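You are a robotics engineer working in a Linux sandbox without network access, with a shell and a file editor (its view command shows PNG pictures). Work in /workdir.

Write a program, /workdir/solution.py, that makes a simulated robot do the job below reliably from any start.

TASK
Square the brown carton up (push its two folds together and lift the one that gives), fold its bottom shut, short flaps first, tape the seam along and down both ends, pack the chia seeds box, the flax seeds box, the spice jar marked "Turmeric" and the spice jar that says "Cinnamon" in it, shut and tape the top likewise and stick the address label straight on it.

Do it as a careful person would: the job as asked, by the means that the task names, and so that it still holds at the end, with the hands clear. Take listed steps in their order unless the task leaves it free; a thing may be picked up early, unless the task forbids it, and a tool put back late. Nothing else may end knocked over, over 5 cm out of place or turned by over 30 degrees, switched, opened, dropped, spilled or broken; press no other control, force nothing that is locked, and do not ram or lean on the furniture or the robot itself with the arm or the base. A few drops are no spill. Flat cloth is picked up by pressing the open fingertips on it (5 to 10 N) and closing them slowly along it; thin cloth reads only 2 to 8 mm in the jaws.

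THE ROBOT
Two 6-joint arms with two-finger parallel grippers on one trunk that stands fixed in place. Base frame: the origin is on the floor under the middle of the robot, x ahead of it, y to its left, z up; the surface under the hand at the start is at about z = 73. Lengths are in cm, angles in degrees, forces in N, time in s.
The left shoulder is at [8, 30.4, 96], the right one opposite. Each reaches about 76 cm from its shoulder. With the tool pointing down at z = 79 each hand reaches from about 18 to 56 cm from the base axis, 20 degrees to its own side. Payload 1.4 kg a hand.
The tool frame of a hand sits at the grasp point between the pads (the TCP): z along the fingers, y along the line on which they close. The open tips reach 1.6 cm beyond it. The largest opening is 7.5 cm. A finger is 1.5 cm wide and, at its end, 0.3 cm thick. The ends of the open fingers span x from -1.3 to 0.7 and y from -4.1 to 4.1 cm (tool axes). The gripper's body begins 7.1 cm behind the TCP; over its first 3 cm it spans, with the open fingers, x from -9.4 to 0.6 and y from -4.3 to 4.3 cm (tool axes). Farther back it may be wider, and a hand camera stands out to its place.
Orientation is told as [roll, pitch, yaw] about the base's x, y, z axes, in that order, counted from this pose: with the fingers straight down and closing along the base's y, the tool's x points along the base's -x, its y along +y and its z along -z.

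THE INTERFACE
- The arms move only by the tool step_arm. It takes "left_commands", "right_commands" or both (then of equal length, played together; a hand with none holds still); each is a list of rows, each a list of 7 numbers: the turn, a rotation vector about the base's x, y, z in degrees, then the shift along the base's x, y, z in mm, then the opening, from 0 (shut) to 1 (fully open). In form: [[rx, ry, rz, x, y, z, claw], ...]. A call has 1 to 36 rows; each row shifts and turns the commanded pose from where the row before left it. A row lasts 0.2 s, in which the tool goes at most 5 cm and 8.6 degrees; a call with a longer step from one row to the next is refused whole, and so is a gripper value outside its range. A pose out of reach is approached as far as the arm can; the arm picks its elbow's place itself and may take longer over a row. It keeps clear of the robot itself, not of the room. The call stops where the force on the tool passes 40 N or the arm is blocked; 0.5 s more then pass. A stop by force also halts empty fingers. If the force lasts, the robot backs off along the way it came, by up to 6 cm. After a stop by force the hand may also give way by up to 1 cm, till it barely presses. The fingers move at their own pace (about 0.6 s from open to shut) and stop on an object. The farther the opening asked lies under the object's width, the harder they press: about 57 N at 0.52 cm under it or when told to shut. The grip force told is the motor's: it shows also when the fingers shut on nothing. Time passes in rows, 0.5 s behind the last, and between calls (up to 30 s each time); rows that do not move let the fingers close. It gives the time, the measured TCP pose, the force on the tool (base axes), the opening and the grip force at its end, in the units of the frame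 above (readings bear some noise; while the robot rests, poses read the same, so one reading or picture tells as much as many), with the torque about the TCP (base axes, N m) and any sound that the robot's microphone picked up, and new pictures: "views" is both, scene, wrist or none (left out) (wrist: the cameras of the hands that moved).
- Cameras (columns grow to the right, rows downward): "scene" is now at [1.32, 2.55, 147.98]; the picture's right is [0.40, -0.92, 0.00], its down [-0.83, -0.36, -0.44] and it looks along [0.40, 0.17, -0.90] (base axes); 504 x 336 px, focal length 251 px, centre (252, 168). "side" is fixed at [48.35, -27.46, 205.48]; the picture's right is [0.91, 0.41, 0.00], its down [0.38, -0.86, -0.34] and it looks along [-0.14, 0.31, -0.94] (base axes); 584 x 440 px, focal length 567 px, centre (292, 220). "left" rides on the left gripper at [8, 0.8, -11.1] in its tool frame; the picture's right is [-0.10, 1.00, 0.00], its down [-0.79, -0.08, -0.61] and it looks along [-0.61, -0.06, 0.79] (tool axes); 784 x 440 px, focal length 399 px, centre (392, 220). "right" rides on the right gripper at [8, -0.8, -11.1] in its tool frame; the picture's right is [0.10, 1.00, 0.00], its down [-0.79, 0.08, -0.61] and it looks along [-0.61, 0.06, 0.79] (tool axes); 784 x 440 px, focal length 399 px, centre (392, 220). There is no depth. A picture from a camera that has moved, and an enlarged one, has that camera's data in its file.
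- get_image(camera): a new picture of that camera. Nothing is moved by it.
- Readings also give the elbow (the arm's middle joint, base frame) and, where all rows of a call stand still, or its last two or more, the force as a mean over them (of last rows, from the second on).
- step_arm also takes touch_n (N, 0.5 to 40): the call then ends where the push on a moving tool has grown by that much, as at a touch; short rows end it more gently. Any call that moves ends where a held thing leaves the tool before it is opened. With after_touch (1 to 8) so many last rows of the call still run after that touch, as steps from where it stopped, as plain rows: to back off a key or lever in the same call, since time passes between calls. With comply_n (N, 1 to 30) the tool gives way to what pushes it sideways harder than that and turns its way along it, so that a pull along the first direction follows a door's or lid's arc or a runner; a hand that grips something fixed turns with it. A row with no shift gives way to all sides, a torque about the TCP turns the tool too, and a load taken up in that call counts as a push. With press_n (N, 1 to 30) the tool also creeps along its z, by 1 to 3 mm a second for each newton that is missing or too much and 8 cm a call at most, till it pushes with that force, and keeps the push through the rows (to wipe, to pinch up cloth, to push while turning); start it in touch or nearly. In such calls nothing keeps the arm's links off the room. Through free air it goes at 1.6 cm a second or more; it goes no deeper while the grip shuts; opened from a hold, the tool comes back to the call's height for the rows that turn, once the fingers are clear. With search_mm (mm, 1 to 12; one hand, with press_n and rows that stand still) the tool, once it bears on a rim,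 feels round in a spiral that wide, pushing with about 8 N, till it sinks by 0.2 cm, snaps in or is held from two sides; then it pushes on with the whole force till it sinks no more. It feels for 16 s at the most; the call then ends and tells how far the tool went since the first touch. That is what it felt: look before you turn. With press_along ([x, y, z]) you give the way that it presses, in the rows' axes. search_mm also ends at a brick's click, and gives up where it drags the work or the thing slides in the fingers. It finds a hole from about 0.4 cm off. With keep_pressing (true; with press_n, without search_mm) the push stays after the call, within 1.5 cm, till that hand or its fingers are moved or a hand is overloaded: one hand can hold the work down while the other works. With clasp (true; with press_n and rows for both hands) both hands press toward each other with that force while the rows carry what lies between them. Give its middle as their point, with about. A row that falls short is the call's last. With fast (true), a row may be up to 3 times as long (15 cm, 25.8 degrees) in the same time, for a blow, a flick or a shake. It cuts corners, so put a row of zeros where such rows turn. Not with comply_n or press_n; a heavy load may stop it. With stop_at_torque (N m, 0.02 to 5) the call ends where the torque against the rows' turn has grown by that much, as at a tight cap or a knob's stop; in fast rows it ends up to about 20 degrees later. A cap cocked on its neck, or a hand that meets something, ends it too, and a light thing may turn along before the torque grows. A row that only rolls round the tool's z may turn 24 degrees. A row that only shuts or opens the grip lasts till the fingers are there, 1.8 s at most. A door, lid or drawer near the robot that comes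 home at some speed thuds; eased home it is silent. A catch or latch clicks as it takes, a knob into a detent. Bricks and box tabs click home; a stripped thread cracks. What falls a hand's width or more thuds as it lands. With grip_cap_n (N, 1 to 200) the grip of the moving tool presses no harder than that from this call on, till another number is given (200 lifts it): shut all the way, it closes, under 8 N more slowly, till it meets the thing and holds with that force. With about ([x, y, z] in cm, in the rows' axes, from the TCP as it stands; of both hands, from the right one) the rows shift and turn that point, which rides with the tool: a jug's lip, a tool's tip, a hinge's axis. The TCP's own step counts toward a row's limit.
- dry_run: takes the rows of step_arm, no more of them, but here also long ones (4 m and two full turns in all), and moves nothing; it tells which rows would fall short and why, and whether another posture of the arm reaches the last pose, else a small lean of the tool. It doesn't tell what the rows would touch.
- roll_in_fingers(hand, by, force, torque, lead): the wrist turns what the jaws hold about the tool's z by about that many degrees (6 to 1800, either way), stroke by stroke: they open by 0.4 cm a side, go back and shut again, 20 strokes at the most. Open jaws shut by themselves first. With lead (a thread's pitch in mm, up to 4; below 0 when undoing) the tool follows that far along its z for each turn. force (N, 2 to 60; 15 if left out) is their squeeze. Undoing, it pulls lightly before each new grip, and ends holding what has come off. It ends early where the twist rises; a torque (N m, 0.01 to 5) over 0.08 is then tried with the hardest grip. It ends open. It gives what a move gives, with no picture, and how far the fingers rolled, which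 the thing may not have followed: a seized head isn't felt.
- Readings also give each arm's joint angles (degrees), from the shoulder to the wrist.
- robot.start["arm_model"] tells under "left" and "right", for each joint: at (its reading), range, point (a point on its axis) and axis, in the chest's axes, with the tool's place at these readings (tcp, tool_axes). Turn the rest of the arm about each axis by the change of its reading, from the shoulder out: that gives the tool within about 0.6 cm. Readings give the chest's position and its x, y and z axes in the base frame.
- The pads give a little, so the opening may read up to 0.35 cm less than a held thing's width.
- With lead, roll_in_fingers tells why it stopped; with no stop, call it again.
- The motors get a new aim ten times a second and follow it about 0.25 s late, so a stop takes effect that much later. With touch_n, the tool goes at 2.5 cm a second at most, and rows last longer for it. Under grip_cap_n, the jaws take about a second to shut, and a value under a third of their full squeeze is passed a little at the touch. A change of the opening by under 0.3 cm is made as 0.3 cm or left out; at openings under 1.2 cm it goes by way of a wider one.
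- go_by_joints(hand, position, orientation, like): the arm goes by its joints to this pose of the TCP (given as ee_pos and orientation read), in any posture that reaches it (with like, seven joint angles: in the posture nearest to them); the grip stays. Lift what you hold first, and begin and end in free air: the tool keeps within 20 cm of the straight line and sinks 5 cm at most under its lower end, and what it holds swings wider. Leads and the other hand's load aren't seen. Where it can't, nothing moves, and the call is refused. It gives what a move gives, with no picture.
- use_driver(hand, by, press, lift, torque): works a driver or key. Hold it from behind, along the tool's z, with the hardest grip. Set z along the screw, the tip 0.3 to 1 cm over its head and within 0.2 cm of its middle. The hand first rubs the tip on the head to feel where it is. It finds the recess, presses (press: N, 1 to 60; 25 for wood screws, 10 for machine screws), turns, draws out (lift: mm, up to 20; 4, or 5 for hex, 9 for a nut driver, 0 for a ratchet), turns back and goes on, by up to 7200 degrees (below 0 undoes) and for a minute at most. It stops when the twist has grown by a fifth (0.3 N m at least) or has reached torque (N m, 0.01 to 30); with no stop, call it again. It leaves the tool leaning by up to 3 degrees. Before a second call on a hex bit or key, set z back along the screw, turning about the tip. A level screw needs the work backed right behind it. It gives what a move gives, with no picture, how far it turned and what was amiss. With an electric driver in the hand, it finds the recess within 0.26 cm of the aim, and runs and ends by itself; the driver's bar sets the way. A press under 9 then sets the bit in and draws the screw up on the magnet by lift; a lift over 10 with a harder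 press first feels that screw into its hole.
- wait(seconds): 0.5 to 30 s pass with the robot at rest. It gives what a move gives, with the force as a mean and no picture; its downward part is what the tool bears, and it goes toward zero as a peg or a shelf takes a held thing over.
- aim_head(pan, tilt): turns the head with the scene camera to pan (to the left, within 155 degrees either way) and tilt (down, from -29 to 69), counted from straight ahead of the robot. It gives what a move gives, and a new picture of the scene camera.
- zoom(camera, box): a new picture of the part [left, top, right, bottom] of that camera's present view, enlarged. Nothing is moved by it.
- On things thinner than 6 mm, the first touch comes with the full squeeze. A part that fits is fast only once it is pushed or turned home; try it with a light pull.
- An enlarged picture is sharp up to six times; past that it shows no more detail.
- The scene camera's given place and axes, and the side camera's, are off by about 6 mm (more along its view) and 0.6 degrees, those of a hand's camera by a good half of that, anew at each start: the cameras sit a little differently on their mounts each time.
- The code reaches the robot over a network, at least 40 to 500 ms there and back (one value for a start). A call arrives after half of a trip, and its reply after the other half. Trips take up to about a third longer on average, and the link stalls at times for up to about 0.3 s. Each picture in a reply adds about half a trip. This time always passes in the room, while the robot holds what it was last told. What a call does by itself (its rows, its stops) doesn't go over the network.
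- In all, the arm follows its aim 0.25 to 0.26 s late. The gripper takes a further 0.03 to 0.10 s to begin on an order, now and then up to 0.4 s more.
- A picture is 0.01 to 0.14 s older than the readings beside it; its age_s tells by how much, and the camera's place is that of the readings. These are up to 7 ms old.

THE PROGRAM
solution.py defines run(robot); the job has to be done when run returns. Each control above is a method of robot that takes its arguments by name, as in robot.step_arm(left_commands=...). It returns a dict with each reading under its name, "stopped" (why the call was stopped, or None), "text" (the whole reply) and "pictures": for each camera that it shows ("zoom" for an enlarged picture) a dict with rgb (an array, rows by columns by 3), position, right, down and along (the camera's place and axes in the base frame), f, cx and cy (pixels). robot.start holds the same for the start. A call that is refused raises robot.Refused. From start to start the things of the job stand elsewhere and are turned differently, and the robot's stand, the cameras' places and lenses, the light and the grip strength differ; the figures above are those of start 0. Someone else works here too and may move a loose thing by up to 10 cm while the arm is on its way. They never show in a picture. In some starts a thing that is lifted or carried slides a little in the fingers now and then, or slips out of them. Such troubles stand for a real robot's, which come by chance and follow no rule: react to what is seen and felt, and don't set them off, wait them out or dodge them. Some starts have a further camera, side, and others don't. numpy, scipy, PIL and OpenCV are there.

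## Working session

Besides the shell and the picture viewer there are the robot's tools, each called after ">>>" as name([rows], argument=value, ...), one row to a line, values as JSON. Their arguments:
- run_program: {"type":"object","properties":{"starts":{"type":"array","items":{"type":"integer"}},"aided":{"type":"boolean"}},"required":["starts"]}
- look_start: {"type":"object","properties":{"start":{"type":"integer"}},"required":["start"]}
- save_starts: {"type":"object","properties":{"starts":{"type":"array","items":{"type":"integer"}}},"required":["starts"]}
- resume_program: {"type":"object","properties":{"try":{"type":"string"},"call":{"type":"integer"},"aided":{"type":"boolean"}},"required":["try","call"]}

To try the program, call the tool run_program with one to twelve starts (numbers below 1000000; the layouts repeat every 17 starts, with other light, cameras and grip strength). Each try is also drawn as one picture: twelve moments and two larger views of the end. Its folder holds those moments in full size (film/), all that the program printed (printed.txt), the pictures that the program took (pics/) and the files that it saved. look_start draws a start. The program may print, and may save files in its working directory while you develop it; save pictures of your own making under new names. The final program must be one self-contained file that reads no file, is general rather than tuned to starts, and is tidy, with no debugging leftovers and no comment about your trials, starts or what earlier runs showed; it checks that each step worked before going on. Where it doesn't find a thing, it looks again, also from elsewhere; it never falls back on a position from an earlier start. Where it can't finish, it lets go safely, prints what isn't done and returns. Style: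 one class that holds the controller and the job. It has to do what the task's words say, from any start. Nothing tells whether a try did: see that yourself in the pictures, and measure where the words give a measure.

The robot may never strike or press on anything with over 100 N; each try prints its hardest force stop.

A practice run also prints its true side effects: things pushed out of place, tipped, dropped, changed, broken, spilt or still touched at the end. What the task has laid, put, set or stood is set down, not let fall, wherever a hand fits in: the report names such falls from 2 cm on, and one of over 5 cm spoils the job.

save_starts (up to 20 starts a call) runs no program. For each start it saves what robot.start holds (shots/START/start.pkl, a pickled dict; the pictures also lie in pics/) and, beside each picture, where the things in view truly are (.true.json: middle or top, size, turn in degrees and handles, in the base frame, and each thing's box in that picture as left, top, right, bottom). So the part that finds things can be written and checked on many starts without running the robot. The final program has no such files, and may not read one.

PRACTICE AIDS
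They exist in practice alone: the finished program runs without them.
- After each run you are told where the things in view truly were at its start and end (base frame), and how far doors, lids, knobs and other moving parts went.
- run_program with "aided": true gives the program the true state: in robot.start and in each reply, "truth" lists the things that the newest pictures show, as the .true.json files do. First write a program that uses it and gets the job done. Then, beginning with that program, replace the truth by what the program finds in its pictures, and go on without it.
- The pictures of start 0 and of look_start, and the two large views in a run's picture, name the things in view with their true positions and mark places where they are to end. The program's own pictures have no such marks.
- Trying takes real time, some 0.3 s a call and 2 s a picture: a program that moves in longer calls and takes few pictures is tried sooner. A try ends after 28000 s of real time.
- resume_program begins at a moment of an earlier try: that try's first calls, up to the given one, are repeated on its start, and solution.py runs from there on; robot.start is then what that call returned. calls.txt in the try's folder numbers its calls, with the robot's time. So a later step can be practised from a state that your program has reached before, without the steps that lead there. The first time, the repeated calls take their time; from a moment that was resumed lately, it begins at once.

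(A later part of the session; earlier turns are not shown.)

>>> resume_program(try="137_start236", call=126, aided=true)

```text
start 236: the program ran to its end; ended at 367 s after 3 calls; force stops 0; side effects: none; picture: runs/138_start236/film.png
truly, at the start (base frame, cm): brown carton middle [51.7, -17.8, 73.2], turned -101.0 degrees; chia seeds box middle [50.8, 9.1, 77.2], turned 46.0 degrees; brown carton inside top [47.6, -17.0, 79.8], turned -101.0 degrees; flax seeds box middle [58.8, 16.2, 77.2], turned 37.0 degrees; spice jar middle [56.6, 2.9, 77.0], turned 52.0 degrees; spice jar middle [64.4, 9.9, 77.0], turned 34.0 degrees; address label middle [47.9, 20.1, 81.0], turned 42.0 degrees; brown carton left bottom flap middle [44.6, -13.9, 73.8], turned to 0.0 degrees (shut 90.0, open 0.0); brown carton front bottom flap middle [43.7, -16.3, 73.2], turned to 0.0 degrees (shut 90.0, open 0.0); brown carton back bottom flap middle [41.2, -29.0, 74.0], turned to 0.0 degrees (shut 90.0, open 0.0); brown carton left wall middle [52.2, -15.4, 73.8], turned to 2.0 degrees (shut 90.0, open 0.0); label feeder middle [45.4, 23.0, 77.2], turned 42.0 degrees; lid middle [56.6, 2.9, 79.9], turned 52.0 degrees; brown carton back wall middle [49.2, -30.6, 74.0], turned to 178.0 degrees (shut 90.0, open 0.0); brown carton left top flap middle [59.8, -16.9, 73.8], turned to 0.0 degrees (shut 90.0, open 0.0); brown carton front top flap middle [59.7, -19.4, 73.2], turned to 0.0 degrees (shut 90.0, open 0.0)
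truly, at the end (base frame, cm): brown carton middle [52.1, -17.9, 73.2], turned -87.0 degrees; chia seeds box middle [50.8, 9.1, 77.2], turned 46.0 degrees; brown carton inside top [47.9, -18.1, 79.8], turned -87.0 degrees; flax seeds box middle [58.8, 16.2, 77.2], turned 37.0 degrees; spice jar middle [56.6, 2.9, 77.0], turned 52.0 degrees; spice jar middle [64.4, 9.9, 77.0], turned 34.0 degrees; address label middle [47.9, 20.1, 81.0], turned 42.0 degrees; brown carton back bottom flap middle [44.2, -23.5, 85.4], turned to 1.6 degrees (shut 90.0, open 0.0); brown carton left bottom flap middle [44.0, -11.8, 79.4], turned to 0.4 degrees (shut 90.0, open 0.0); brown carton back wall middle [52.3, -23.1, 85.5], turned to 113.6 degrees (shut 90.0, open 0.0); brown carton front bottom flap middle [43.9, -18.3, 73.3], turned to 1.3 degrees (shut 90.0, open 0.0); brown carton left wall middle [51.7, -11.3, 79.4], turned to 66.4 degrees (shut 90.0, open 0.0); brown carton right bottom flap middle [44.9, -30.1, 79.2], turned to -0.0 degrees (shut 90.0, open 0.0); brown carton right wall middle [52.7, -29.7, 79.3], turned to 66.4 degrees (shut 90.0, open 0.0); brown carton back top flap middle [60.5, -22.7, 85.5], turned to 0.0 degrees (shut 90.0, open 0.0); brown carton left top flap middle [59.5, -11.0, 79.4], turned to 0.0 degrees (shut 90.0, open 0.0)
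truly, parts that move: brown carton left bottom flap turns from 90 (shut) to 0 (open) degrees: 0 at the start, 0 to 0.5 on the way, 0.4 at the end; brown carton front bottom flap turns from 90 (shut) to 0 (open) degrees: 0 at the start, -0.1 to 2.9 on the way, 1.3 at the end; brown carton back bottom flap turns from 90 (shut) to 0 (open) degrees: 0 at the start, 0 to 2.3 on the way, 1.6 at the end; brown carton left wall turns from 90 (shut) to 0 (open) degrees: 2 at the start, 2 to 135 on the way, 66.4 at the end; brown carton back wall turns from 90 (shut) to 0 (open) degrees: 178 at the start, 45 to 178 on the way, 113.6 at the end; brown carton left top flap turns from 90 (shut) to 0 (open) degrees: 0 at the start, 0 to 0 on the way, 0 at the end; brown carton front top flap turns from 90 (shut) to 0 (open) degrees: 0 at the start, 0 to 0 on the way, 0 at the end; brown carton back top flap turns from 90 (shut) to 0 (open) degrees: 0 at the start, 0 to 0 on the way, 0 at the end
width 0.03 [-0.6, 0.1, -0.2] [56.0, 48.5, 0.0, 114.1, -66.2, 81.7, -76.1]
now C=[52.1, -17.9, 73.2] yaw -87.0 backB=1.6 backT=0.0 backW=113.6 frontB=1.3 frontT=0.0 leftB=0.4 leftT=0.0 leftW=66.4 rightB=-0.0
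hand in flap frame [-1.73 -1.11  4.14] z [-0.87  0.13 -0.48] y [-0.   -0.97 -0.26]
```

```bash
cd /workdir && cat > /tmp/t.py <<'E'
from S import *
ims=[cv2.resize(np.array(Image.open(f).convert('RGB')),(660,400)) for f in sorted(glob.glob('runs/138_start236/pics/*.png'))[-2:]]
sheet(ims,2)
b=bot('137_start236',119)
class Stop(Exception): pass
def tf(hand,way,gap):
    c=b.carton; F=flap_frame(c,uppermost(c),0)
    for w in way[:3]:
        H=np.linalg.inv(F)@w; print(H[:3,3],'z',H[:3,2],'y',H[:3,1],'x',H[:3,0], b.solve('left',w)[0].round())
        C,R=hand_balls(gap); C=apply(H,C[:8]); print(np.c_[C,R[:8]].round(1).tolist())
    W=[pose(way[0][:3,:3],way[0][:3,3]+(way[1][:3,3]-way[0][:3,3])*t) for t in np.linspace(0,1,12)]
    C,R=hand_balls(gap)
    for n,p in carton_panels(c).items():
        d=box_distance(apply(np.array(W),C),p)-R
        if d.min()<2: print(n,d.min(1).round(1),d.argmin(1))
    raise Stop
b.take_flap=tf; b.park=lambda *h:0; b.permitted=lambda w:True
try: b.stand_up(*b.free_place(*FOLDING_PLACE))
except Stop: pass
E
./py /tmp/t.py
```

```text
[ 7.78 -1.63  9.92] z [-0.87  0.13 -0.48] y [-0.   -0.97 -0.26] x [ 0.5   0.22 -0.84] [ 53.  39. 143. -84.  78. -77.]
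[[6.2, -3.8, 9.1, 0.2], [6.2, 0.7, 10.3, 0.2], [6.7, -3.6, 8.2, 0.2], [6.7, 0.9, 9.4, 0.2], [6.7, -4.4, 10.5, 0.3], [6.7, 0.5, 11.8, 0.3], [7.7, -4.0, 8.9, 0.4], [7.7, 0.9, 10.2, 0.4]]
[-1.75 -0.21  4.6 ] z [-0.87  0.13 -0.48] y [-0.   -0.97 -0.26] x [ 0.5   0.22 -0.84] [ 56.  51. 115. -68.  81. -77.]
[[-3.3, -2.4, 3.8, 0.2], [-3.3, 2.1, 5.0, 0.2], [-2.8, -2.2, 2.9, 0.2], [-2.8, 2.3, 4.1, 0.2], [-2.8, -2.9, 5.1, 0.3], [-2.8, 1.9, 6.4, 0.3], [-1.9, -2.6, 3.5, 0.4], [-1.9, 2.4, 4.9, 0.4]]
[-1.75 -1.33  4.3 ] z [-0.87  0.13 -0.48] y [-0.   -0.97 -0.26] x [ 0.5   0.22 -0.84] [ 56.  49. 115. -66.  81. -77.]
[[-3.3, -3.5, 3.5, 0.2], [-3.3, 1.0, 4.7, 0.2], [-2.8, -3.3, 2.6, 0.2], [-2.8, 1.2, 3.8, 0.2], [-2.8, -4.1, 4.8, 0.3], [-2.8, 0.8, 6.1, 0.3], [-1.9, -3.7, 3.2, 0.4], [-1.9, 1.2, 4.6, 0.4]]
('upper', 2) [2.9 2.5 2.2 1.8 1.6 1.5 1.5 1.5 1.5 1.5 1.5 1.2] [ 3  3  3  3  3  3  7  1 11 11 15 40]
('upper', 3) [3.8 3.8 3.9 4.  4.  4.1 4.1 3.8 3.7 3.4 2.5 1.6] [ 3  7 11 15 15 19 19 40 40 49 47 47]
```

View /workdir/view/a.png

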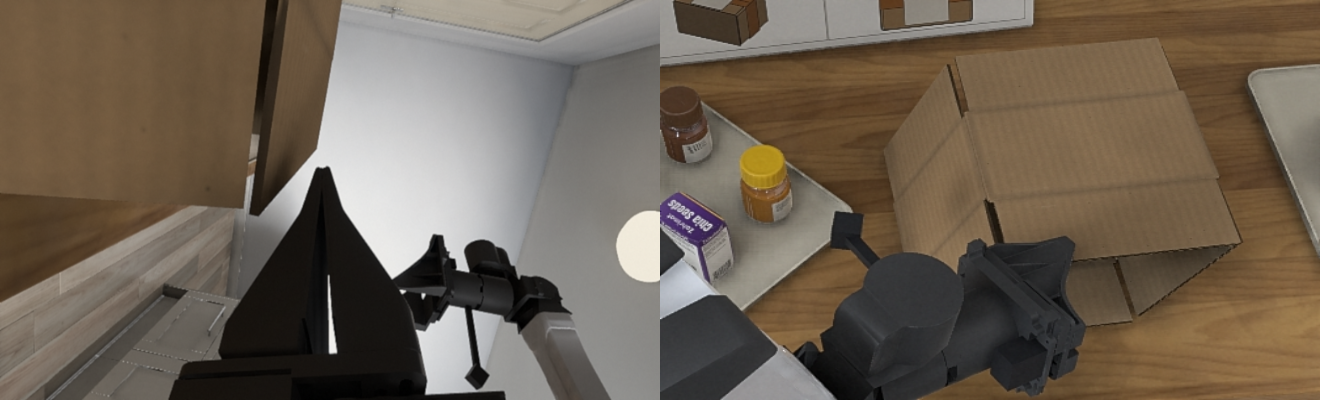

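```bash
cd /workdir && cat > dev/t236.py <<'E'
class T(Dev):
    def rep(s, tag):
        s.call('get_image', camera='scene'); c = s.carton; F = flap_frame(c, uppermost(c), 0); H = np.linalg.inv(F) @ s.hand_pose('left')
        t = s.true('brown carton')[0]; w = (s.true('brown carton right wall') or [{'now': -1}])[0]; f = (s.true('brown carton back bottom flap') or [{}])[0]
        print(tag, t['centre'], t['yaw'], 'skew', w['now'], 'flap', f.get('now'), f.get('centre'), 'H', H[:3, 3], H[:3, 2])
    def take_flap(s, hand, way, gap):
        s.travel(hand, way[0], gap, hold=0); s.confirm_carton(); s.rep('start'); keep('p0', s.hand_picture('left'))
        for k in range(1, 7):
            s.move(hand, pose(way[0][:3, :3], way[0][:3, 3] + (way[1][:3, 3] - way[0][:3, 3]) * k / 6), step=1.2, hold=0); s.rep(k); keep(f'p{k}', s.hand_picture('left'))
        raise Trouble('x')
def run(robot):
    b = T(robot)
    try: b.stand_up(*b.free_place(*FOLDING_PLACE))
    except Trouble: pass
E
./build dev/t236.py runs/137_start236/st_0119*
```

```text
(no output)
```

>>> resume_program(try="137_start236", call=119, aided=true)

```text
start 236: the program ran to its end; ended at 369 s after 25 calls; force stops 0; side effects: kit carton back bottom is still touched; picture: runs/139_start236/film.png
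truly, at the start (base frame, cm): brown carton middle [51.7, -17.8, 73.2], turned -101.0 degrees; chia seeds box middle [50.8, 9.1, 77.2], turned 46.0 degrees; brown carton inside top [47.6, -17.0, 79.8], turned -101.0 degrees; flax seeds box middle [58.8, 16.2, 77.2], turned 37.0 degrees; spice jar middle [56.6, 2.9, 77.0], turned 52.0 degrees; spice jar middle [64.4, 9.9, 77.0], turned 34.0 degrees; address label middle [47.9, 20.1, 81.0], turned 42.0 degrees; brown carton left bottom flap middle [44.6, -13.9, 73.8], turned to 0.0 degrees (shut 90.0, open 0.0); brown carton front bottom flap middle [43.7, -16.3, 73.2], turned to 0.0 degrees (shut 90.0, open 0.0); brown carton back bottom flap middle [41.2, -29.0, 74.0], turned to 0.0 degrees (shut 90.0, open 0.0); brown carton left wall middle [52.2, -15.4, 73.8], turned to 2.0 degrees (shut 90.0, open 0.0); label feeder middle [45.4, 23.0, 77.2], turned 42.0 degrees; lid middle [56.6, 2.9, 79.9], turned 52.0 degrees; brown carton back wall middle [49.2, -30.6, 74.0], turned to 178.0 degrees (shut 90.0, open 0.0); brown carton left top flap middle [59.8, -16.9, 73.8], turned to 0.0 degrees (shut 90.0, open 0.0); brown carton front top flap middle [59.7, -19.4, 73.2], turned to 0.0 degrees (shut 90.0, open 0.0)
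truly, at the end (base frame, cm): brown carton middle [51.8, -17.4, 73.2], turned -86.0 degrees; chia seeds box middle [50.8, 9.1, 77.2], turned 46.0 degrees; brown carton inside top [47.6, -17.7, 79.8], turned -86.0 degrees; flax seeds box middle [58.8, 16.2, 77.2], turned 37.0 degrees; spice jar middle [56.6, 2.9, 77.0], turned 52.0 degrees; spice jar middle [64.4, 9.9, 77.0], turned 34.0 degrees; address label middle [47.9, 20.1, 81.0], turned 42.0 degrees; brown carton back bottom flap middle [44.2, -24.9, 84.5], turned to 2.2 degrees (shut 90.0, open 0.0); brown carton left bottom flap middle [43.7, -12.3, 79.0], turned to 0.4 degrees (shut 90.0, open 0.0); brown carton back wall middle [52.3, -24.3, 84.6], turned to 122.0 degrees (shut 90.0, open 0.0); brown carton front bottom flap middle [43.7, -18.0, 73.3], turned to 1.3 degrees (shut 90.0, open 0.0); brown carton left wall middle [51.4, -11.7, 79.0], turned to 58.0 degrees (shut 90.0, open 0.0); brown carton right bottom flap middle [45.0, -30.6, 78.8], turned to -0.0 degrees (shut 90.0, open 0.0); brown carton right wall middle [52.7, -30.0, 78.8], turned to 58.0 degrees (shut 90.0, open 0.0); brown carton back top flap middle [60.4, -23.7, 84.6], turned to 0.0 degrees (shut 90.0, open 0.0); brown carton left top flap middle [59.2, -11.2, 79.0], turned to 0.0 degrees (shut 90.0, open 0.0)
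truly, parts that move: brown carton left bottom flap turns from 90 (shut) to 0 (open) degrees: 0 at the start, 0 to 0.5 on the way, 0.4 at the end; brown carton front bottom flap turns from 90 (shut) to 0 (open) degrees: 0 at the start, -0.1 to 2.3 on the way, 1.3 at the end; brown carton back bottom flap turns from 90 (shut) to 0 (open) degrees: 0 at the start, 0 to 2.7 on the way, 2.2 at the end; brown carton left wall turns from 90 (shut) to 0 (open) degrees: 2 at the start, 2 to 135 on the way, 58 at the end; brown carton back wall turns from 90 (shut) to 0 (open) degrees: 178 at the start, 45 to 178 on the way, 122 at the end; brown carton left top flap turns from 90 (shut) to 0 (open) degrees: 0 at the start, 0 to 0 on the way, 0 at the end; brown carton front top flap turns from 90 (shut) to 0 (open) degrees: 0 at the start, 0 to 0 on the way, 0 at the end; brown carton back top flap turns from 90 (shut) to 0 (open) degrees: 0 at the start, 0 to 0 on the way, 0 at the end
   confirm carton 0.15 762
   overlap 0.8926031
start [49.0, -15.9, 73.4] -89.0 skew 90.9 flap 1.4 [40.4, -15.8, 86.3] H [ 7.83 -2.77  9.1 ] [-0.86  0.1  -0.5 ]
1 [49.1, -15.9, 73.3] -89.0 skew 82.6 flap 2.2 [40.6, -17.7, 86.2] H [ 6.06 -2.64  8.69] [-0.87  0.09 -0.48]
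2 [49.2, -15.9, 73.2] -89.0 skew 74.1 flap 2.7 [41.1, -19.5, 85.9] H [ 4.41 -2.32  7.8 ] [-0.87  0.1  -0.48]
3 [49.7, -16.1, 73.2] -91.0 skew 66.9 flap 2.6 [41.5, -21.0, 85.4] H [ 2.84 -1.86  7.12] [-0.87  0.11 -0.48]
4 [50.4, -16.4, 73.2] -91.0 skew 62.3 flap 2.5 [42.2, -22.4, 84.9] H [ 1.28 -1.44  6.18] [-0.87  0.11 -0.48]
5 [51.1, -16.9, 73.2] -89.0 skew 60.0 flap 2.3 [43.1, -23.5, 84.7] H [-0.17 -1.25  5.27] [-0.87  0.11 -0.48]
6 [51.8, -17.4, 73.2] -86.0 skew 58.0 flap 2.2 [44.2, -24.9, 84.5] H [-1.75 -1.04  4.39] [-0.87  0.11 -0.48]
```

```bash
cd /workdir && cat > /tmp/t.py <<'E'
from S import *
ims=[cv2.resize(fetch(f'runs/139_start236/p{k}.pkl')['rgb'],(660,370)) for k in (0,1)]
sheet(ims,2)
b=bot('137_start236',119)
class Stop(Exception): pass
print(b.errors['left'], b.aimed_angles('left'), b.aim['left'][0][:3,3])
def mv(hand,*W,**k):
    if len(W)<3: b.opening[hand]=4.4; return
    c=b.carton; F=flap_frame(c,uppermost(c),0); C,R=hand_balls(4.4)
    for w in W[-16:]:
        H=np.linalg.inv(F)@w; d=box_distance(apply(w,C),carton_panels(c)['upper',2])-R
        print(H[:3,3].round(1),b.solve('left',w)[0].round(), d.min().round(1), d.argmin(), apply(H,C[3]).round(1))
    print(len(W)); raise Stop
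b.move=mv; b.park=lambda *h:0; b.permitted=lambda w:True
try: b.stand_up(*b.free_place(*FOLDING_PLACE))
except Stop: pass
E
./py /tmp/t.py
```

```text
[-0.35  0.45  0.29  0.57 -0.99 -1.07  0.03 -0.03  0.02  0.6 ] [-61.37  13.38  86.19  81.28  90.77  -1.37] [ 20.  55. 100.]
[33.5 -1.8 -9.1] [ 17.  28. 121. -28.  83. -54.] 18.3 25 [32.4  0.8 -8.9]
[32.  -1.9 -9. ] [ 18.  28. 121. -30.  83. -55.] 17.1 25 [30.9  0.7 -8.8]
[30.5 -1.9 -8.7] [ 20.  28. 122. -33.  83. -56.] 15.8 25 [29.5  0.6 -8.6]
[27.5 -2.2 -8.1] [ 23.  29. 124. -37.  83. -59.] 13.4 25 [26.5  0.5 -8. ]
[24.6 -2.4 -7.2] [ 27.  30. 125. -42.  82. -61.] 11.1 25 [23.6  0.2 -7.2]
[21.7 -2.7 -6. ] [ 30.  30. 127. -47.  82. -63.] 9.1 25 [20.7 -0.1 -6.1]
[18.9 -3.1 -4.6] [ 33.  31. 128. -52.  82. -65.] 7.3 25 [18.  -0.5 -4.8]
[16.3 -3.5 -3. ] [ 37.  32. 130. -56.  81. -68.] 5.6 9 [15.3 -0.9 -3.3]
[13.8 -4.  -1.2] [ 40.  32. 131. -61.  81. -70.] 3.5 5 [12.8 -1.4 -1.5]
[11.4 -4.5  0.9] [ 44.  33. 133. -66.  81. -72.] 2.0 1 [10.4 -1.9  0.4]
[ 9.3 -5.   3.1] [ 47.  34. 134. -70.  80. -74.] 1.8 7 [ 8.2 -2.5  2.6]
[ 8.3 -5.3  4.3] [ 49.  34. 135. -73.  80. -75.] 1.8 15 [ 7.2 -2.8  3.7]
[ 8.  -4.3  5.7] [ 50.  35. 137. -76.  80. -76.] 1.0 11 [ 7.  -1.8  5.1]
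[ 7.8 -2.5  8.5] [ 52.  38. 141. -81.  79. -77.] 1.3 3 [6.8 0.1 8. ]
[ 7.8 -1.6  9.9] [ 53.  39. 143. -84.  78. -77.] 2.9 3 [6.7 0.9 9.4]
[ 7.8 -1.6  9.9] [ 53.  39. 143. -84.  78. -77.] 2.9 3 [6.7 0.9 9.4]
40
```

View /workdir/view/a.png

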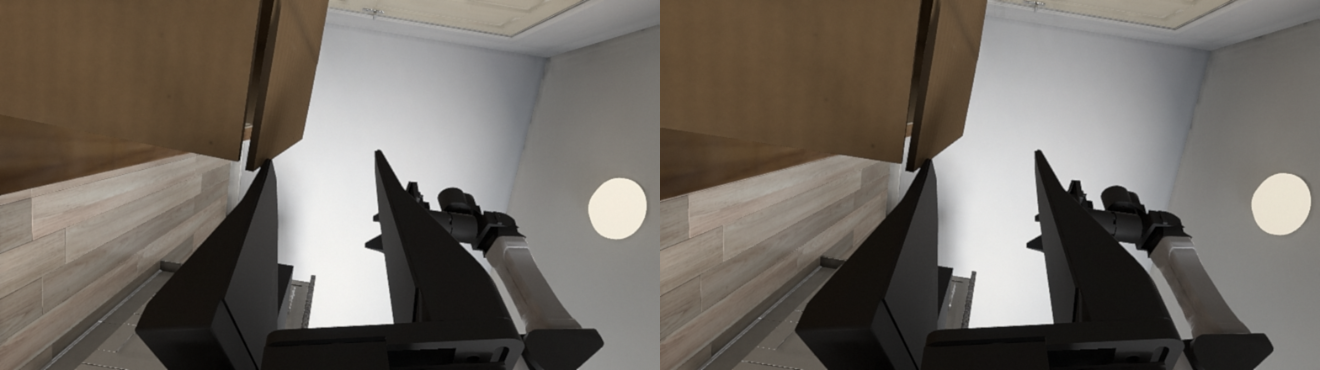

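```bash
cd /workdir && sed -n 38,70p S.py; cat dev/mockmore.py; cat > /tmp/t.py <<'E'
from S import *
import sys
b=bot(sys.argv[1],int(sys.argv[2]))
class Stop(Exception): pass
def mv(hand,*W,**k):
    if k.get('opening') is not None: b.opening[hand]=k['opening']
    b.aim[hand]=with_wrench(W[-1])
    if len(W)<5 or not b.load[hand]: return
    c=b.carton; F=carton_top(c)
    for w in W[-12:]:
        C,R=b.balls(hand,b.solve(hand,w)[0]); H=np.linalg.inv(F)@w@b.load[hand]['frame']
        print(H[:3,3].round(1),b.solve('left',w)[0].round(), [(box_distance(C,carton_panels(c)['upper',i])-R).min().round(1).item() for i in range(4)], b.clearance(hand,b.solve(hand,w)[0],b.obstacles()).round(1))
    raise Stop
b.move=mv; b.park=lambda *h:0; b.permitted=lambda w:True; b.check_thing=lambda *a:np.zeros(3); b.steer=lambda h,W,**k:mv(h,W[-1]); b.width=lambda h:3.9
try: b.pack('turmeric jar')
except Stop: pass
E
./py /tmp/t.py 137_start232 359
```

```text
class Still:
    def __init__(s,start): s.start=pickle.load(open(f'/workdir/shots/{start%17}/start.pkl','rb'))
def mosaic(run, numbers, b=None):
    """stitches stored zoom tiles (picture numbers) as photo() does"""
    T=[loadpic(f'/workdir/runs/{run}/pics/{n:03d}_zoom.png') for n in numbers]
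    cx=max(t['cx'] for t in T); cy=max(t['cy'] for t in T); h,w=T[0]['rgb'].shape[:2]
    O=[(int(round(cx-t['cx'])),int(round(cy-t['cy']))) for t in T]
    im=np.full((max(o[1] for o in O)+h,max(o[0] for o in O)+w,3),np.nan,np.float32)
    for t,(l,u) in zip(T,O):
        part=t['rgb'].astype(np.float32); win=im[u:u+h,l:l+w]; sh=(win.max(-1)<245)&(part.max(-1)<245)
        win[:]=part*win[sh].sum(0)/part[sh].sum(0) if sh.sum()>50 else part
    im*=min(1.6,235/np.percentile(im,99.5)); p=dict(T[0],rgb=im.clip(0,255).astype(np.uint8),cx=cx,cy=cy)
    return seen_from(p,camera_pose(p)@b.head_error) if b else p
def bot(run, call):
    b=Dev(Still(0)); d=fetch(glob.glob(f'/workdir/runs/{run}/st_{call:04d}*')[0]); b.__dict__.update(d); return b
def stand(s, x=39.5, y=-16, yaw=-90, upper=(0,0,0,0), lower=(0,0,0,0)):
    s.carton = dict(frame=standing(x, y, yaw, 84.3 if lower[0] < 45 else TABLE + HEIGHT/2 + BOARD), skew=90, upper=np.array(upper, float), lower=np.array(lower, float))
Mock.stand = stand
Mock.step_off = lambda s, h, e, o, d: (s.move(h, *(shift(o[[0, -1, 1]]) @ e)), e)[1]
Mock.check_thing = lambda s, n, h: np.zeros(3)
Mock.measure_gun = lambda s: 1
def _grip(s, hand, opening, hold=3, **o):
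    r = CartonPacker.grip(s, hand, opening, hold, **o)
    if opening == 0 and 'grip_cap_n' in o: s.reading[hand + '_gripper_width'] = {10: 3.5, 16: 3.5, 20: 3.85, 200: 2.1}.get(o['grip_cap_n'], .3)
    return r
Mock.grip = _grip
Mock.steer = lambda s, hand, frames, **o: (s.move(hand, *frames), np.eye(4))[1]
M.Refused = type('Refused', (Exception,), {})
Mock.measure_label = lambda s, h: 1
Mock.find_stuck_label = lambda s, e: e
Mock.is_taped = lambda s: s.carton['upper'][[NEAR, FAR]].min() > 78
flute_angle = lambda *a: None
import S; S.flute_angle = flute_angle
Mock.take_tone_of_wood = lambda s, p: Dev.take_tone_of_wood(s, p) if p else None
def _sq(s): s.solids['unknown'] = []; Dev.square_up(s)
Mock.square_up = _sq
def _ins(s, step):
    step()
Mock.insist = _ins
Mock.confirm = Mock.confirm_carton = lambda s, *a: None
_rt = CartonPacker.roll_tape
Mock.roller_place = lambda s: apply(np.linalg.inv(carton_top(s.carton)) @ s.aim['right'][0] @ s.load['right']['frame'], ROLLER)
Mock.check_packed = lambda s, n, h: (s.park(h), n == 'chia seeds box' and not hasattr(s, 'once') and (setattr(s, 'once', 1), s.packed.__setitem__(n, shift(-.9 * Y) @ s.packed[n])))
_call = Mock.call
def _c(s, name, **a):
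    r = _call(s, name, **a); s.heard += 'rip'; return r
Mock.call = _c
   turmeric jar True left 0.38 [-0.17 -0.   -0.98] [ 30.74 -13.86  73.7 ]
   width 3.90 [-19.55  17.1   19.42]
[-6.4 13.  15.6] [36. 32. 55. 57. 88. 53.] [19.5, 17.9, 9.5, 10.4] 9.0
[-3.  11.8 17. ] [39. 33. 52. 58. 87. 56.] [19.2, 15.8, 10.2, 12.1] 9.0
[ 0.3 10.4 18.3] [42. 33. 49. 58. 87. 60.] [18.8, 14.4, 11.1, 14.4] 9.0
[ 2.   9.6 19. ] [44. 34. 47. 59. 87. 61.] [18.6, 13.9, 11.6, 15.7] 9.0
[ 2.4  8.6 18. ] [45. 34. 48. 60. 87. 60.] [17.3, 12.7, 10.4, 15.1] 9.0
[ 3.2  6.7 15.9] [48. 35. 48. 61. 89. 58.] [14.5, 10.3, 8.3, 14.1] 8.3
[ 3.8  4.7 14. ] [50. 36. 49. 62. 91. 56.] [11.8, 8.3, 6.6, 13.4] 6.6
[ 4.3  2.7 12.1] [53. 37. 50. 64. 92. 54.] [9.0, 6.6, 5.7, 12.9] 5.7
[ 4.6  0.6 10.3] [55. 38. 51. 65. 94. 52.] [6.4, 5.0, 5.7, 12.4] 5.0
[ 4.7 -1.4  8.7] [58. 39. 52. 66. 96. 50.] [3.8, 3.8, 6.7, 12.1] 3.8
[ 4.7 -2.4  7.9] [59. 39. 52. 67. 97. 49.] [2.5, 3.3, 7.4, 11.9] 2.5
[ 4.7 -2.4  7.9] [59. 39. 52. 67. 97. 49.] [2.5, 3.3, 7.4, 11.9] 2.5
```

```bash
cd /workdir && cat > dev/t232.py <<'E'
class T(Dev):
    busy = False
    def follow(s, ways, *a, **k):
        r = super().follow(ways, *a, **k)
        s.call('get_image', camera='left'); T = list(s.truth)
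        F = np.linalg.inv(s.carton['frame'] @ shift(-HEIGHT / 2 * Z))
        H = F @ s.hand_pose('left')
        J = [(apply(F, t['centre']).round(2).tolist(), t.get('tilt')) for t in T if t['name'] == 'spice jar' and np.linalg.norm(apply(F, t['centre'])[:2]) < 12]
        want = (H @ s.load['left']['frame'] @ shift(3.5 * Z))[:3, 3] if s.load['left'] else ''
        print(s.n, 'tip', apply(H, TIP * Z), 'w %.2f' % s.width('left'), 'jar', J, want, [t['now'] for t in T if t['name'] == 'brown carton back top flap'])
        return r
def run(robot):
    b = T(robot)
    b.call('get_image', camera='scene'); F = np.linalg.inv(b.carton['frame'] @ shift(-HEIGHT / 2 * Z))
    print([(t['name'][-12:], apply(F, t.get('centre') or t.get('top')).round(2).tolist()) for t in b.truth if 'inside' in t['name'] or 'box' in t['name']])
    b.pack('turmeric jar'); b.pack('cinnamon jar')
E
./build dev/t232.py runs/137_start232/st_0359*
```

```text
(no output)
```

>>> resume_program(try="137_start232", call=359, aided=true)

```text
start 232: the program ran to its end; ended at 1131 s after 90 calls; force stops 0; side effects: none; picture: runs/140_start232/film.png
truly, at the start (base frame, cm): brown carton middle [41.4, -8.6, 73.2], turned -72.0 degrees; chia seeds box middle [46.1, 31.5, 77.2], turned -137.0 degrees; brown carton inside top [37.3, -9.9, 79.8], turned -72.0 degrees; flax seeds box middle [37.8, 24.7, 77.2], turned -146.0 degrees; spice jar middle [40.6, 37.9, 77.0], turned -131.0 degrees; spice jar middle [32.4, 31.3, 77.0], turned -149.0 degrees; address label middle [48.4, 20.3, 81.0], turned -141.0 degrees; lid middle [32.4, 31.3, 79.9], turned -149.0 degrees; lid middle [40.6, 37.9, 79.9], turned -131.0 degrees; brown carton left bottom flap middle [33.2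, -8.5, 73.8], turned to 0.0 degrees (shut 90.0, open 0.0); parcel parts tray middle [44.6, 25.1, 73.4], turned -141.0 degrees; brown carton front bottom flap middle [33.6, -11.1, 73.2], turned to 0.0 degrees (shut 90.0, open 0.0); brown carton left wall middle [40.6, -6.2, 73.8], turned to 2.0 degrees (shut 90.0, open 0.0); label feeder middle [50.8, 17.4, 77.2], turned -141.0 degrees; brown carton left top flap middle [48.0, -3.9, 73.8], turned to 0.0 degrees (shut 90.0, open 0.0); brown carton front top flap middle [49.1, -6.1, 73.2], turned to 0.0 degrees (shut 90.0, open 0.0)
truly, at the end (base frame, cm): brown carton middle [41.9, -13.0, 78.0], turned -100.0 degrees; chia seeds box middle [37.7, -16.0, 77.4], turned 171.0 degrees; brown carton inside top [35.3, -11.8, 73.8], turned -100.0 degrees; flax seeds box middle [38.2, -9.1, 77.4], turned 169.0 degrees; spice jar middle [33.0, -13.3, 77.1], turned -152.0 degrees; spice jar middle [32.9, -8.0, 77.2], turned -159.0 degrees; address label middle [48.4, 20.3, 81.0], turned -141.0 degrees; red tape gun middle [45.3, -48.8, 76.4], turned 31.0 degrees; parcel fittings tray middle [44.4, -46.3, 73.4], turned -88.0 degrees; brown carton right top flap middle [33.6, -20.9, 85.7], turned to 0.0 degrees (shut 90.0, open 0.0); brown carton right wall middle [33.6, -20.9, 78.0], turned to 89.7 degrees (shut 90.0, open 0.0)
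truly, parts that move: brown carton left bottom flap turns from 90 (shut) to 0 (open) degrees: 0 at the start, -0.2 to 103.8 on the way, 89.8 at the end; brown carton front bottom flap turns from 90 (shut) to 0 (open) degrees: 0 at the start, -0.1 to 90.4 on the way, 90.2 at the end; brown carton left wall turns from 90 (shut) to 0 (open) degrees: 2 at the start, 2 to 135 on the way, 89.7 at the end; brown carton left top flap turns from 90 (shut) to 0 (open) degrees: 0 at the start, 0 to 0 on the way, -0 at the end; brown carton front top flap turns from 90 (shut) to 0 (open) degrees: 0 at the start, -9.8 to 3.3 on the way, 0.6 at the end; brown carton back bottom flap turns from 90 (shut) to 0 (open) degrees: 0 at the start, -12.9 to 90.4 on the way, 90.2 at the end; brown carton back wall turns from 90 (shut) to 0 (open) degrees: 178 at the start, 45 to 178 on the way, 90.3 at the end; brown carton back top flap turns from 90 (shut) to 0 (open) degrees: 0 at the start, -2 to 1.8 on the way, -1.5 at the end
)]  []
  m q=1.08 at [ 35.1 -11.5  78.2] yaw -100.1 skew 90 up [-1. -2. -1. -2.] [402]  C=[41.9, -13.0, 78.0] yaw -100.0 tilt 90 rightW=90
   cinnamon jar True left 0.31 [-0.26 -0.   -0.97] [32.25 -7.49 73.7 ]
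404 tip [-62.95 -26.32  25.16] w 6.25 jar [([2.15, -1.75, 3.85], 16)]  []
406 tip [-42.64 -10.49  10.07] w 6.25 jar [([2.15, -1.75, 3.85], 16)]  []
   check [-0.44 -0.44  0.03] 0.27 238.92
410 tip [-42.09 -10.74  10.13] w 6.25 jar [([2.15, -1.75, 3.85], 16)]  []
412 tip [-41.78 -10.74   7.27] w 6.25 jar [([2.15, -1.75, 3.85], 16)]  []
414 tip [-41.85 -10.81   5.76] w 6.25 jar [([2.15, -1.75, 3.85], 16)]  []
416 tip [-41.82 -10.79   5.71] w 3.85 jar [([2.15, -1.75, 3.85], 16)]  []
   width 3.85 [ 0.02 -0.07  0.03]
418 tip [-41.88 -10.84  12.76] w 3.85 jar [([2.15, -1.75, 3.85], 16)] [-41.85 -11.09  10.73] []
420 tip [-3.59 -3.28 23.5 ] w 3.85 jar [([2.15, -1.75, 3.85], 16), ([-3.35, -2.82, 21.55], 0)] [-3.59 -3.52 21.47] [-1.5]
422 tip [-3.58 -3.28 23.5 ] w 3.85 jar [([2.15, -1.75, 3.85], 16), ([-3.35, -2.82, 21.55], 0)] [-3.58 -3.52 21.47] [-1.5]
424 tip [-3.44 -3.22 18.69] w 3.85 jar [([2.15, -1.75, 3.85], 16), ([-3.15, -2.79, 16.75], 1)] [-3.45 -3.47 16.66] [-1.5]
426 tip [-3.43 -3.25 14.69] w 3.85 jar [([2.15, -1.75, 3.85], 16), ([-3.15, -2.79, 12.75], 0)] [-3.43 -3.49 12.66] [-1.5]
428 tip [-3.36 -3.25 11.45] w 3.85 jar [([2.15, -1.75, 3.85], 16), ([-3.06, -2.77, 9.55], 1)] [-3.34 -3.47  9.42] [-1.5]
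430 tip [-3.49 -3.25  8.39] w 3.85 jar [([2.15, -1.75, 3.85], 16), ([-3.15, -2.79, 6.45], 0)] [-3.49 -3.48  6.36] [-1.5]
432 tip [-3.38 -3.23  6.77] w 3.85 jar [([2.15, -1.75, 3.85], 16), ([-3.06, -2.77, 4.85], 0)] [-3.38 -3.46  4.74] [-1.5]
434 tip [-3.43 -3.35  5.75] w 3.85 jar [([2.15, -1.75, 3.85], 16), ([-3.15, -2.79, 3.85], 0)] [-3.43 -3.59  3.72] [-1.5]
   down [-0.08 -0.   -0.13]
436 tip [-3.58 -3.3   5.74] w 4.85 jar [([2.44, -1.7, 3.85], 12), ([-3.06, -2.77, 3.85], 0)]  [-1.5]
438 tip [-3.62 -3.39  7.58] w 4.85 jar [([2.15, -1.75, 3.75], 15), ([-3.06, -2.77, 3.85], 0)]  [-1.5]
440 tip [-3.58 -3.19 18.66] w 4.85 jar [([2.15, -1.75, 3.75], 15), ([-3.06, -2.77, 3.85], 0)]  [-1.5]
442 tip [-63.11 -26.16  25.1 ] w 4.85 jar [([2.15, -1.75, 3.75], 15), ([-3.06, -2.77, 3.85], 0)]  []
  m q=1.04 at [ 35.1 -11.5  78.2] yaw -100.0 skew 90 up [-3. -2. -1. -2.] [444]  C=[41.9, -13.0, 78.0] yaw -100.0 tilt 90 rightW=90
  SEARCH q=1.14 at [ 35.2 -11.4  78.2] yaw -100.0 skew 90 up [-2. -2.  0.  0.] [449]  C=[41.9, -13.0, 78.0] yaw -100.0 tilt 90 rightW=90
```

```bash
cd /workdir && head -24 runs/140_start232/printed.txt | cut -c1-170; ls runs/140_start232/pics/*left.png | tail -42 | head -22 | tr '\n' ' '
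```

```text
[('ia seeds box', [3.95, 2.46, 4.05]), ('arton inside', [0.29, 0.18, 0.45]), ('ax seeds box', [-2.87, 2.57, 4.05])]
   turmeric jar True left 0.38 [-0.17 -0.   -0.98] [ 30.74 -13.86  73.7 ]
362 tip [-62.54 -25.98  25.09] w 6.22 jar []  []
364 tip [-49.47  -3.77  10.55] w 6.22 jar []  []
   check [-0.05  0.02 -0.01] 0.31 255.34
368 tip [-49.46  -3.77  10.54] w 6.22 jar []  []
370 tip [-49.16  -3.67   6.89] w 6.22 jar []  []
372 tip [-49.19  -3.62   5.75] w 6.22 jar []  []
374 tip [-49.14  -3.72   5.49] w 3.85 jar []  []
   width 3.85 [-0.   -0.09 -0.17]
376 tip [-49.28  -3.75  12.82] w 3.85 jar [] [-49.21  -3.91  10.8 ] []
378 tip [ 3.41 -3.03 23.58] w 3.85 jar [([3.93, -2.02, 22.25], 15)] [ 3.82 -2.86 21.61] [1.2]
380 tip [ 3.41 -3.02 23.61] w 3.85 jar [([3.93, -2.02, 22.25], 15)] [ 3.82 -2.85 21.64] [1.2]
382 tip [ 3.49 -3.23 19.2 ] w 3.85 jar [([3.96, -2.21, 17.85], 13)] [ 3.84 -3.09 17.21] [1.2]
384 tip [ 3.37 -3.33 14.69] w 3.85 jar [([3.78, -2.35, 13.25], 9)] [ 3.61 -3.27 12.68] [1.2]
386 tip [ 3.56 -3.37 12.09] w 3.85 jar [([4.02, -2.51, 10.65], 8)] [ 3.76 -3.37 10.08] [1.2]
388 tip [ 3.98 -3.5   8.  ] w 3.85 jar [([4.55, -2.11, 6.75], 17)] [ 4.11 -3.57  5.99] [-2.0]
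390 tip [ 2.98 -3.38  5.92] w 3.85 jar [([3.52, -1.99, 4.55], 16)] [ 3.01 -3.5   3.91] [-1.5]
392 tip [ 3.18 -3.27  5.62] w 3.85 jar [([3.6, -1.87, 4.25], 15)] [ 3.21 -3.4   3.61] [-1.5]
   down [ 0.09  0.18 -0.25]
394 tip [ 3.2  -3.21  5.61] w 4.85 jar [([3.38, -1.2, 3.85], 4)]  [-1.5]
396 tip [ 3.02 -3.27  7.55] w 4.85 jar [([2.57, -1.24, 3.85], 16)]  [-1.5]
398 tip [ 3.48 -3.21 18.7 ] w 4.85 jar [([2.57, -1.24, 3.85], 16)]  [-1.5]
400 tip [-62.64 -25.73  25.15] w 4.85 jar [([2.57, -1.24, 3.85], 16)]  []
runs/140_start232/pics/413_left.png runs/140_start232/pics/415_left.png runs/140_start232/pics/416_left.png runs/140_start232/pics/419_left.png runs/140_start232/pics/421_left.png runs/140_start232/pics/423_left.png runs/140_start232/pics/425_left.png runs/140_start232/pics/427_left.png runs/140_start232/pics/429_left.png runs/140_start232/pics/431_left.png runs/140_start232/pics/433_left.png runs/140_start232/pics/435_left.png runs/140_start232/pics/437_left.png runs/140_start232/pics/439_left.png runs/140_start232/pics/441_left.png runs/140_start232/pics/443_left.png runs/140_start232/pics/445_left.png runs/140_start232/pics/447_left.png runs/140_start232/pics/449_left.png runs/140_start232/pics/452_left.png runs/140_start232/pics/456_left.png runs/140_start232/pics/458_left.png 
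```

```bash
cd /workdir && cat > /tmp/t.py <<'E'
from S import *
ims=[label(cv2.resize(np.array(Image.open(f'runs/140_start232/pics/{n}_left.png').convert('RGB')),(560,314)),str(n)) for n in (425,429,435,437,439,443)]
sheet(ims,3)
E
./py /tmp/t.py
```

```text
(no output)
```

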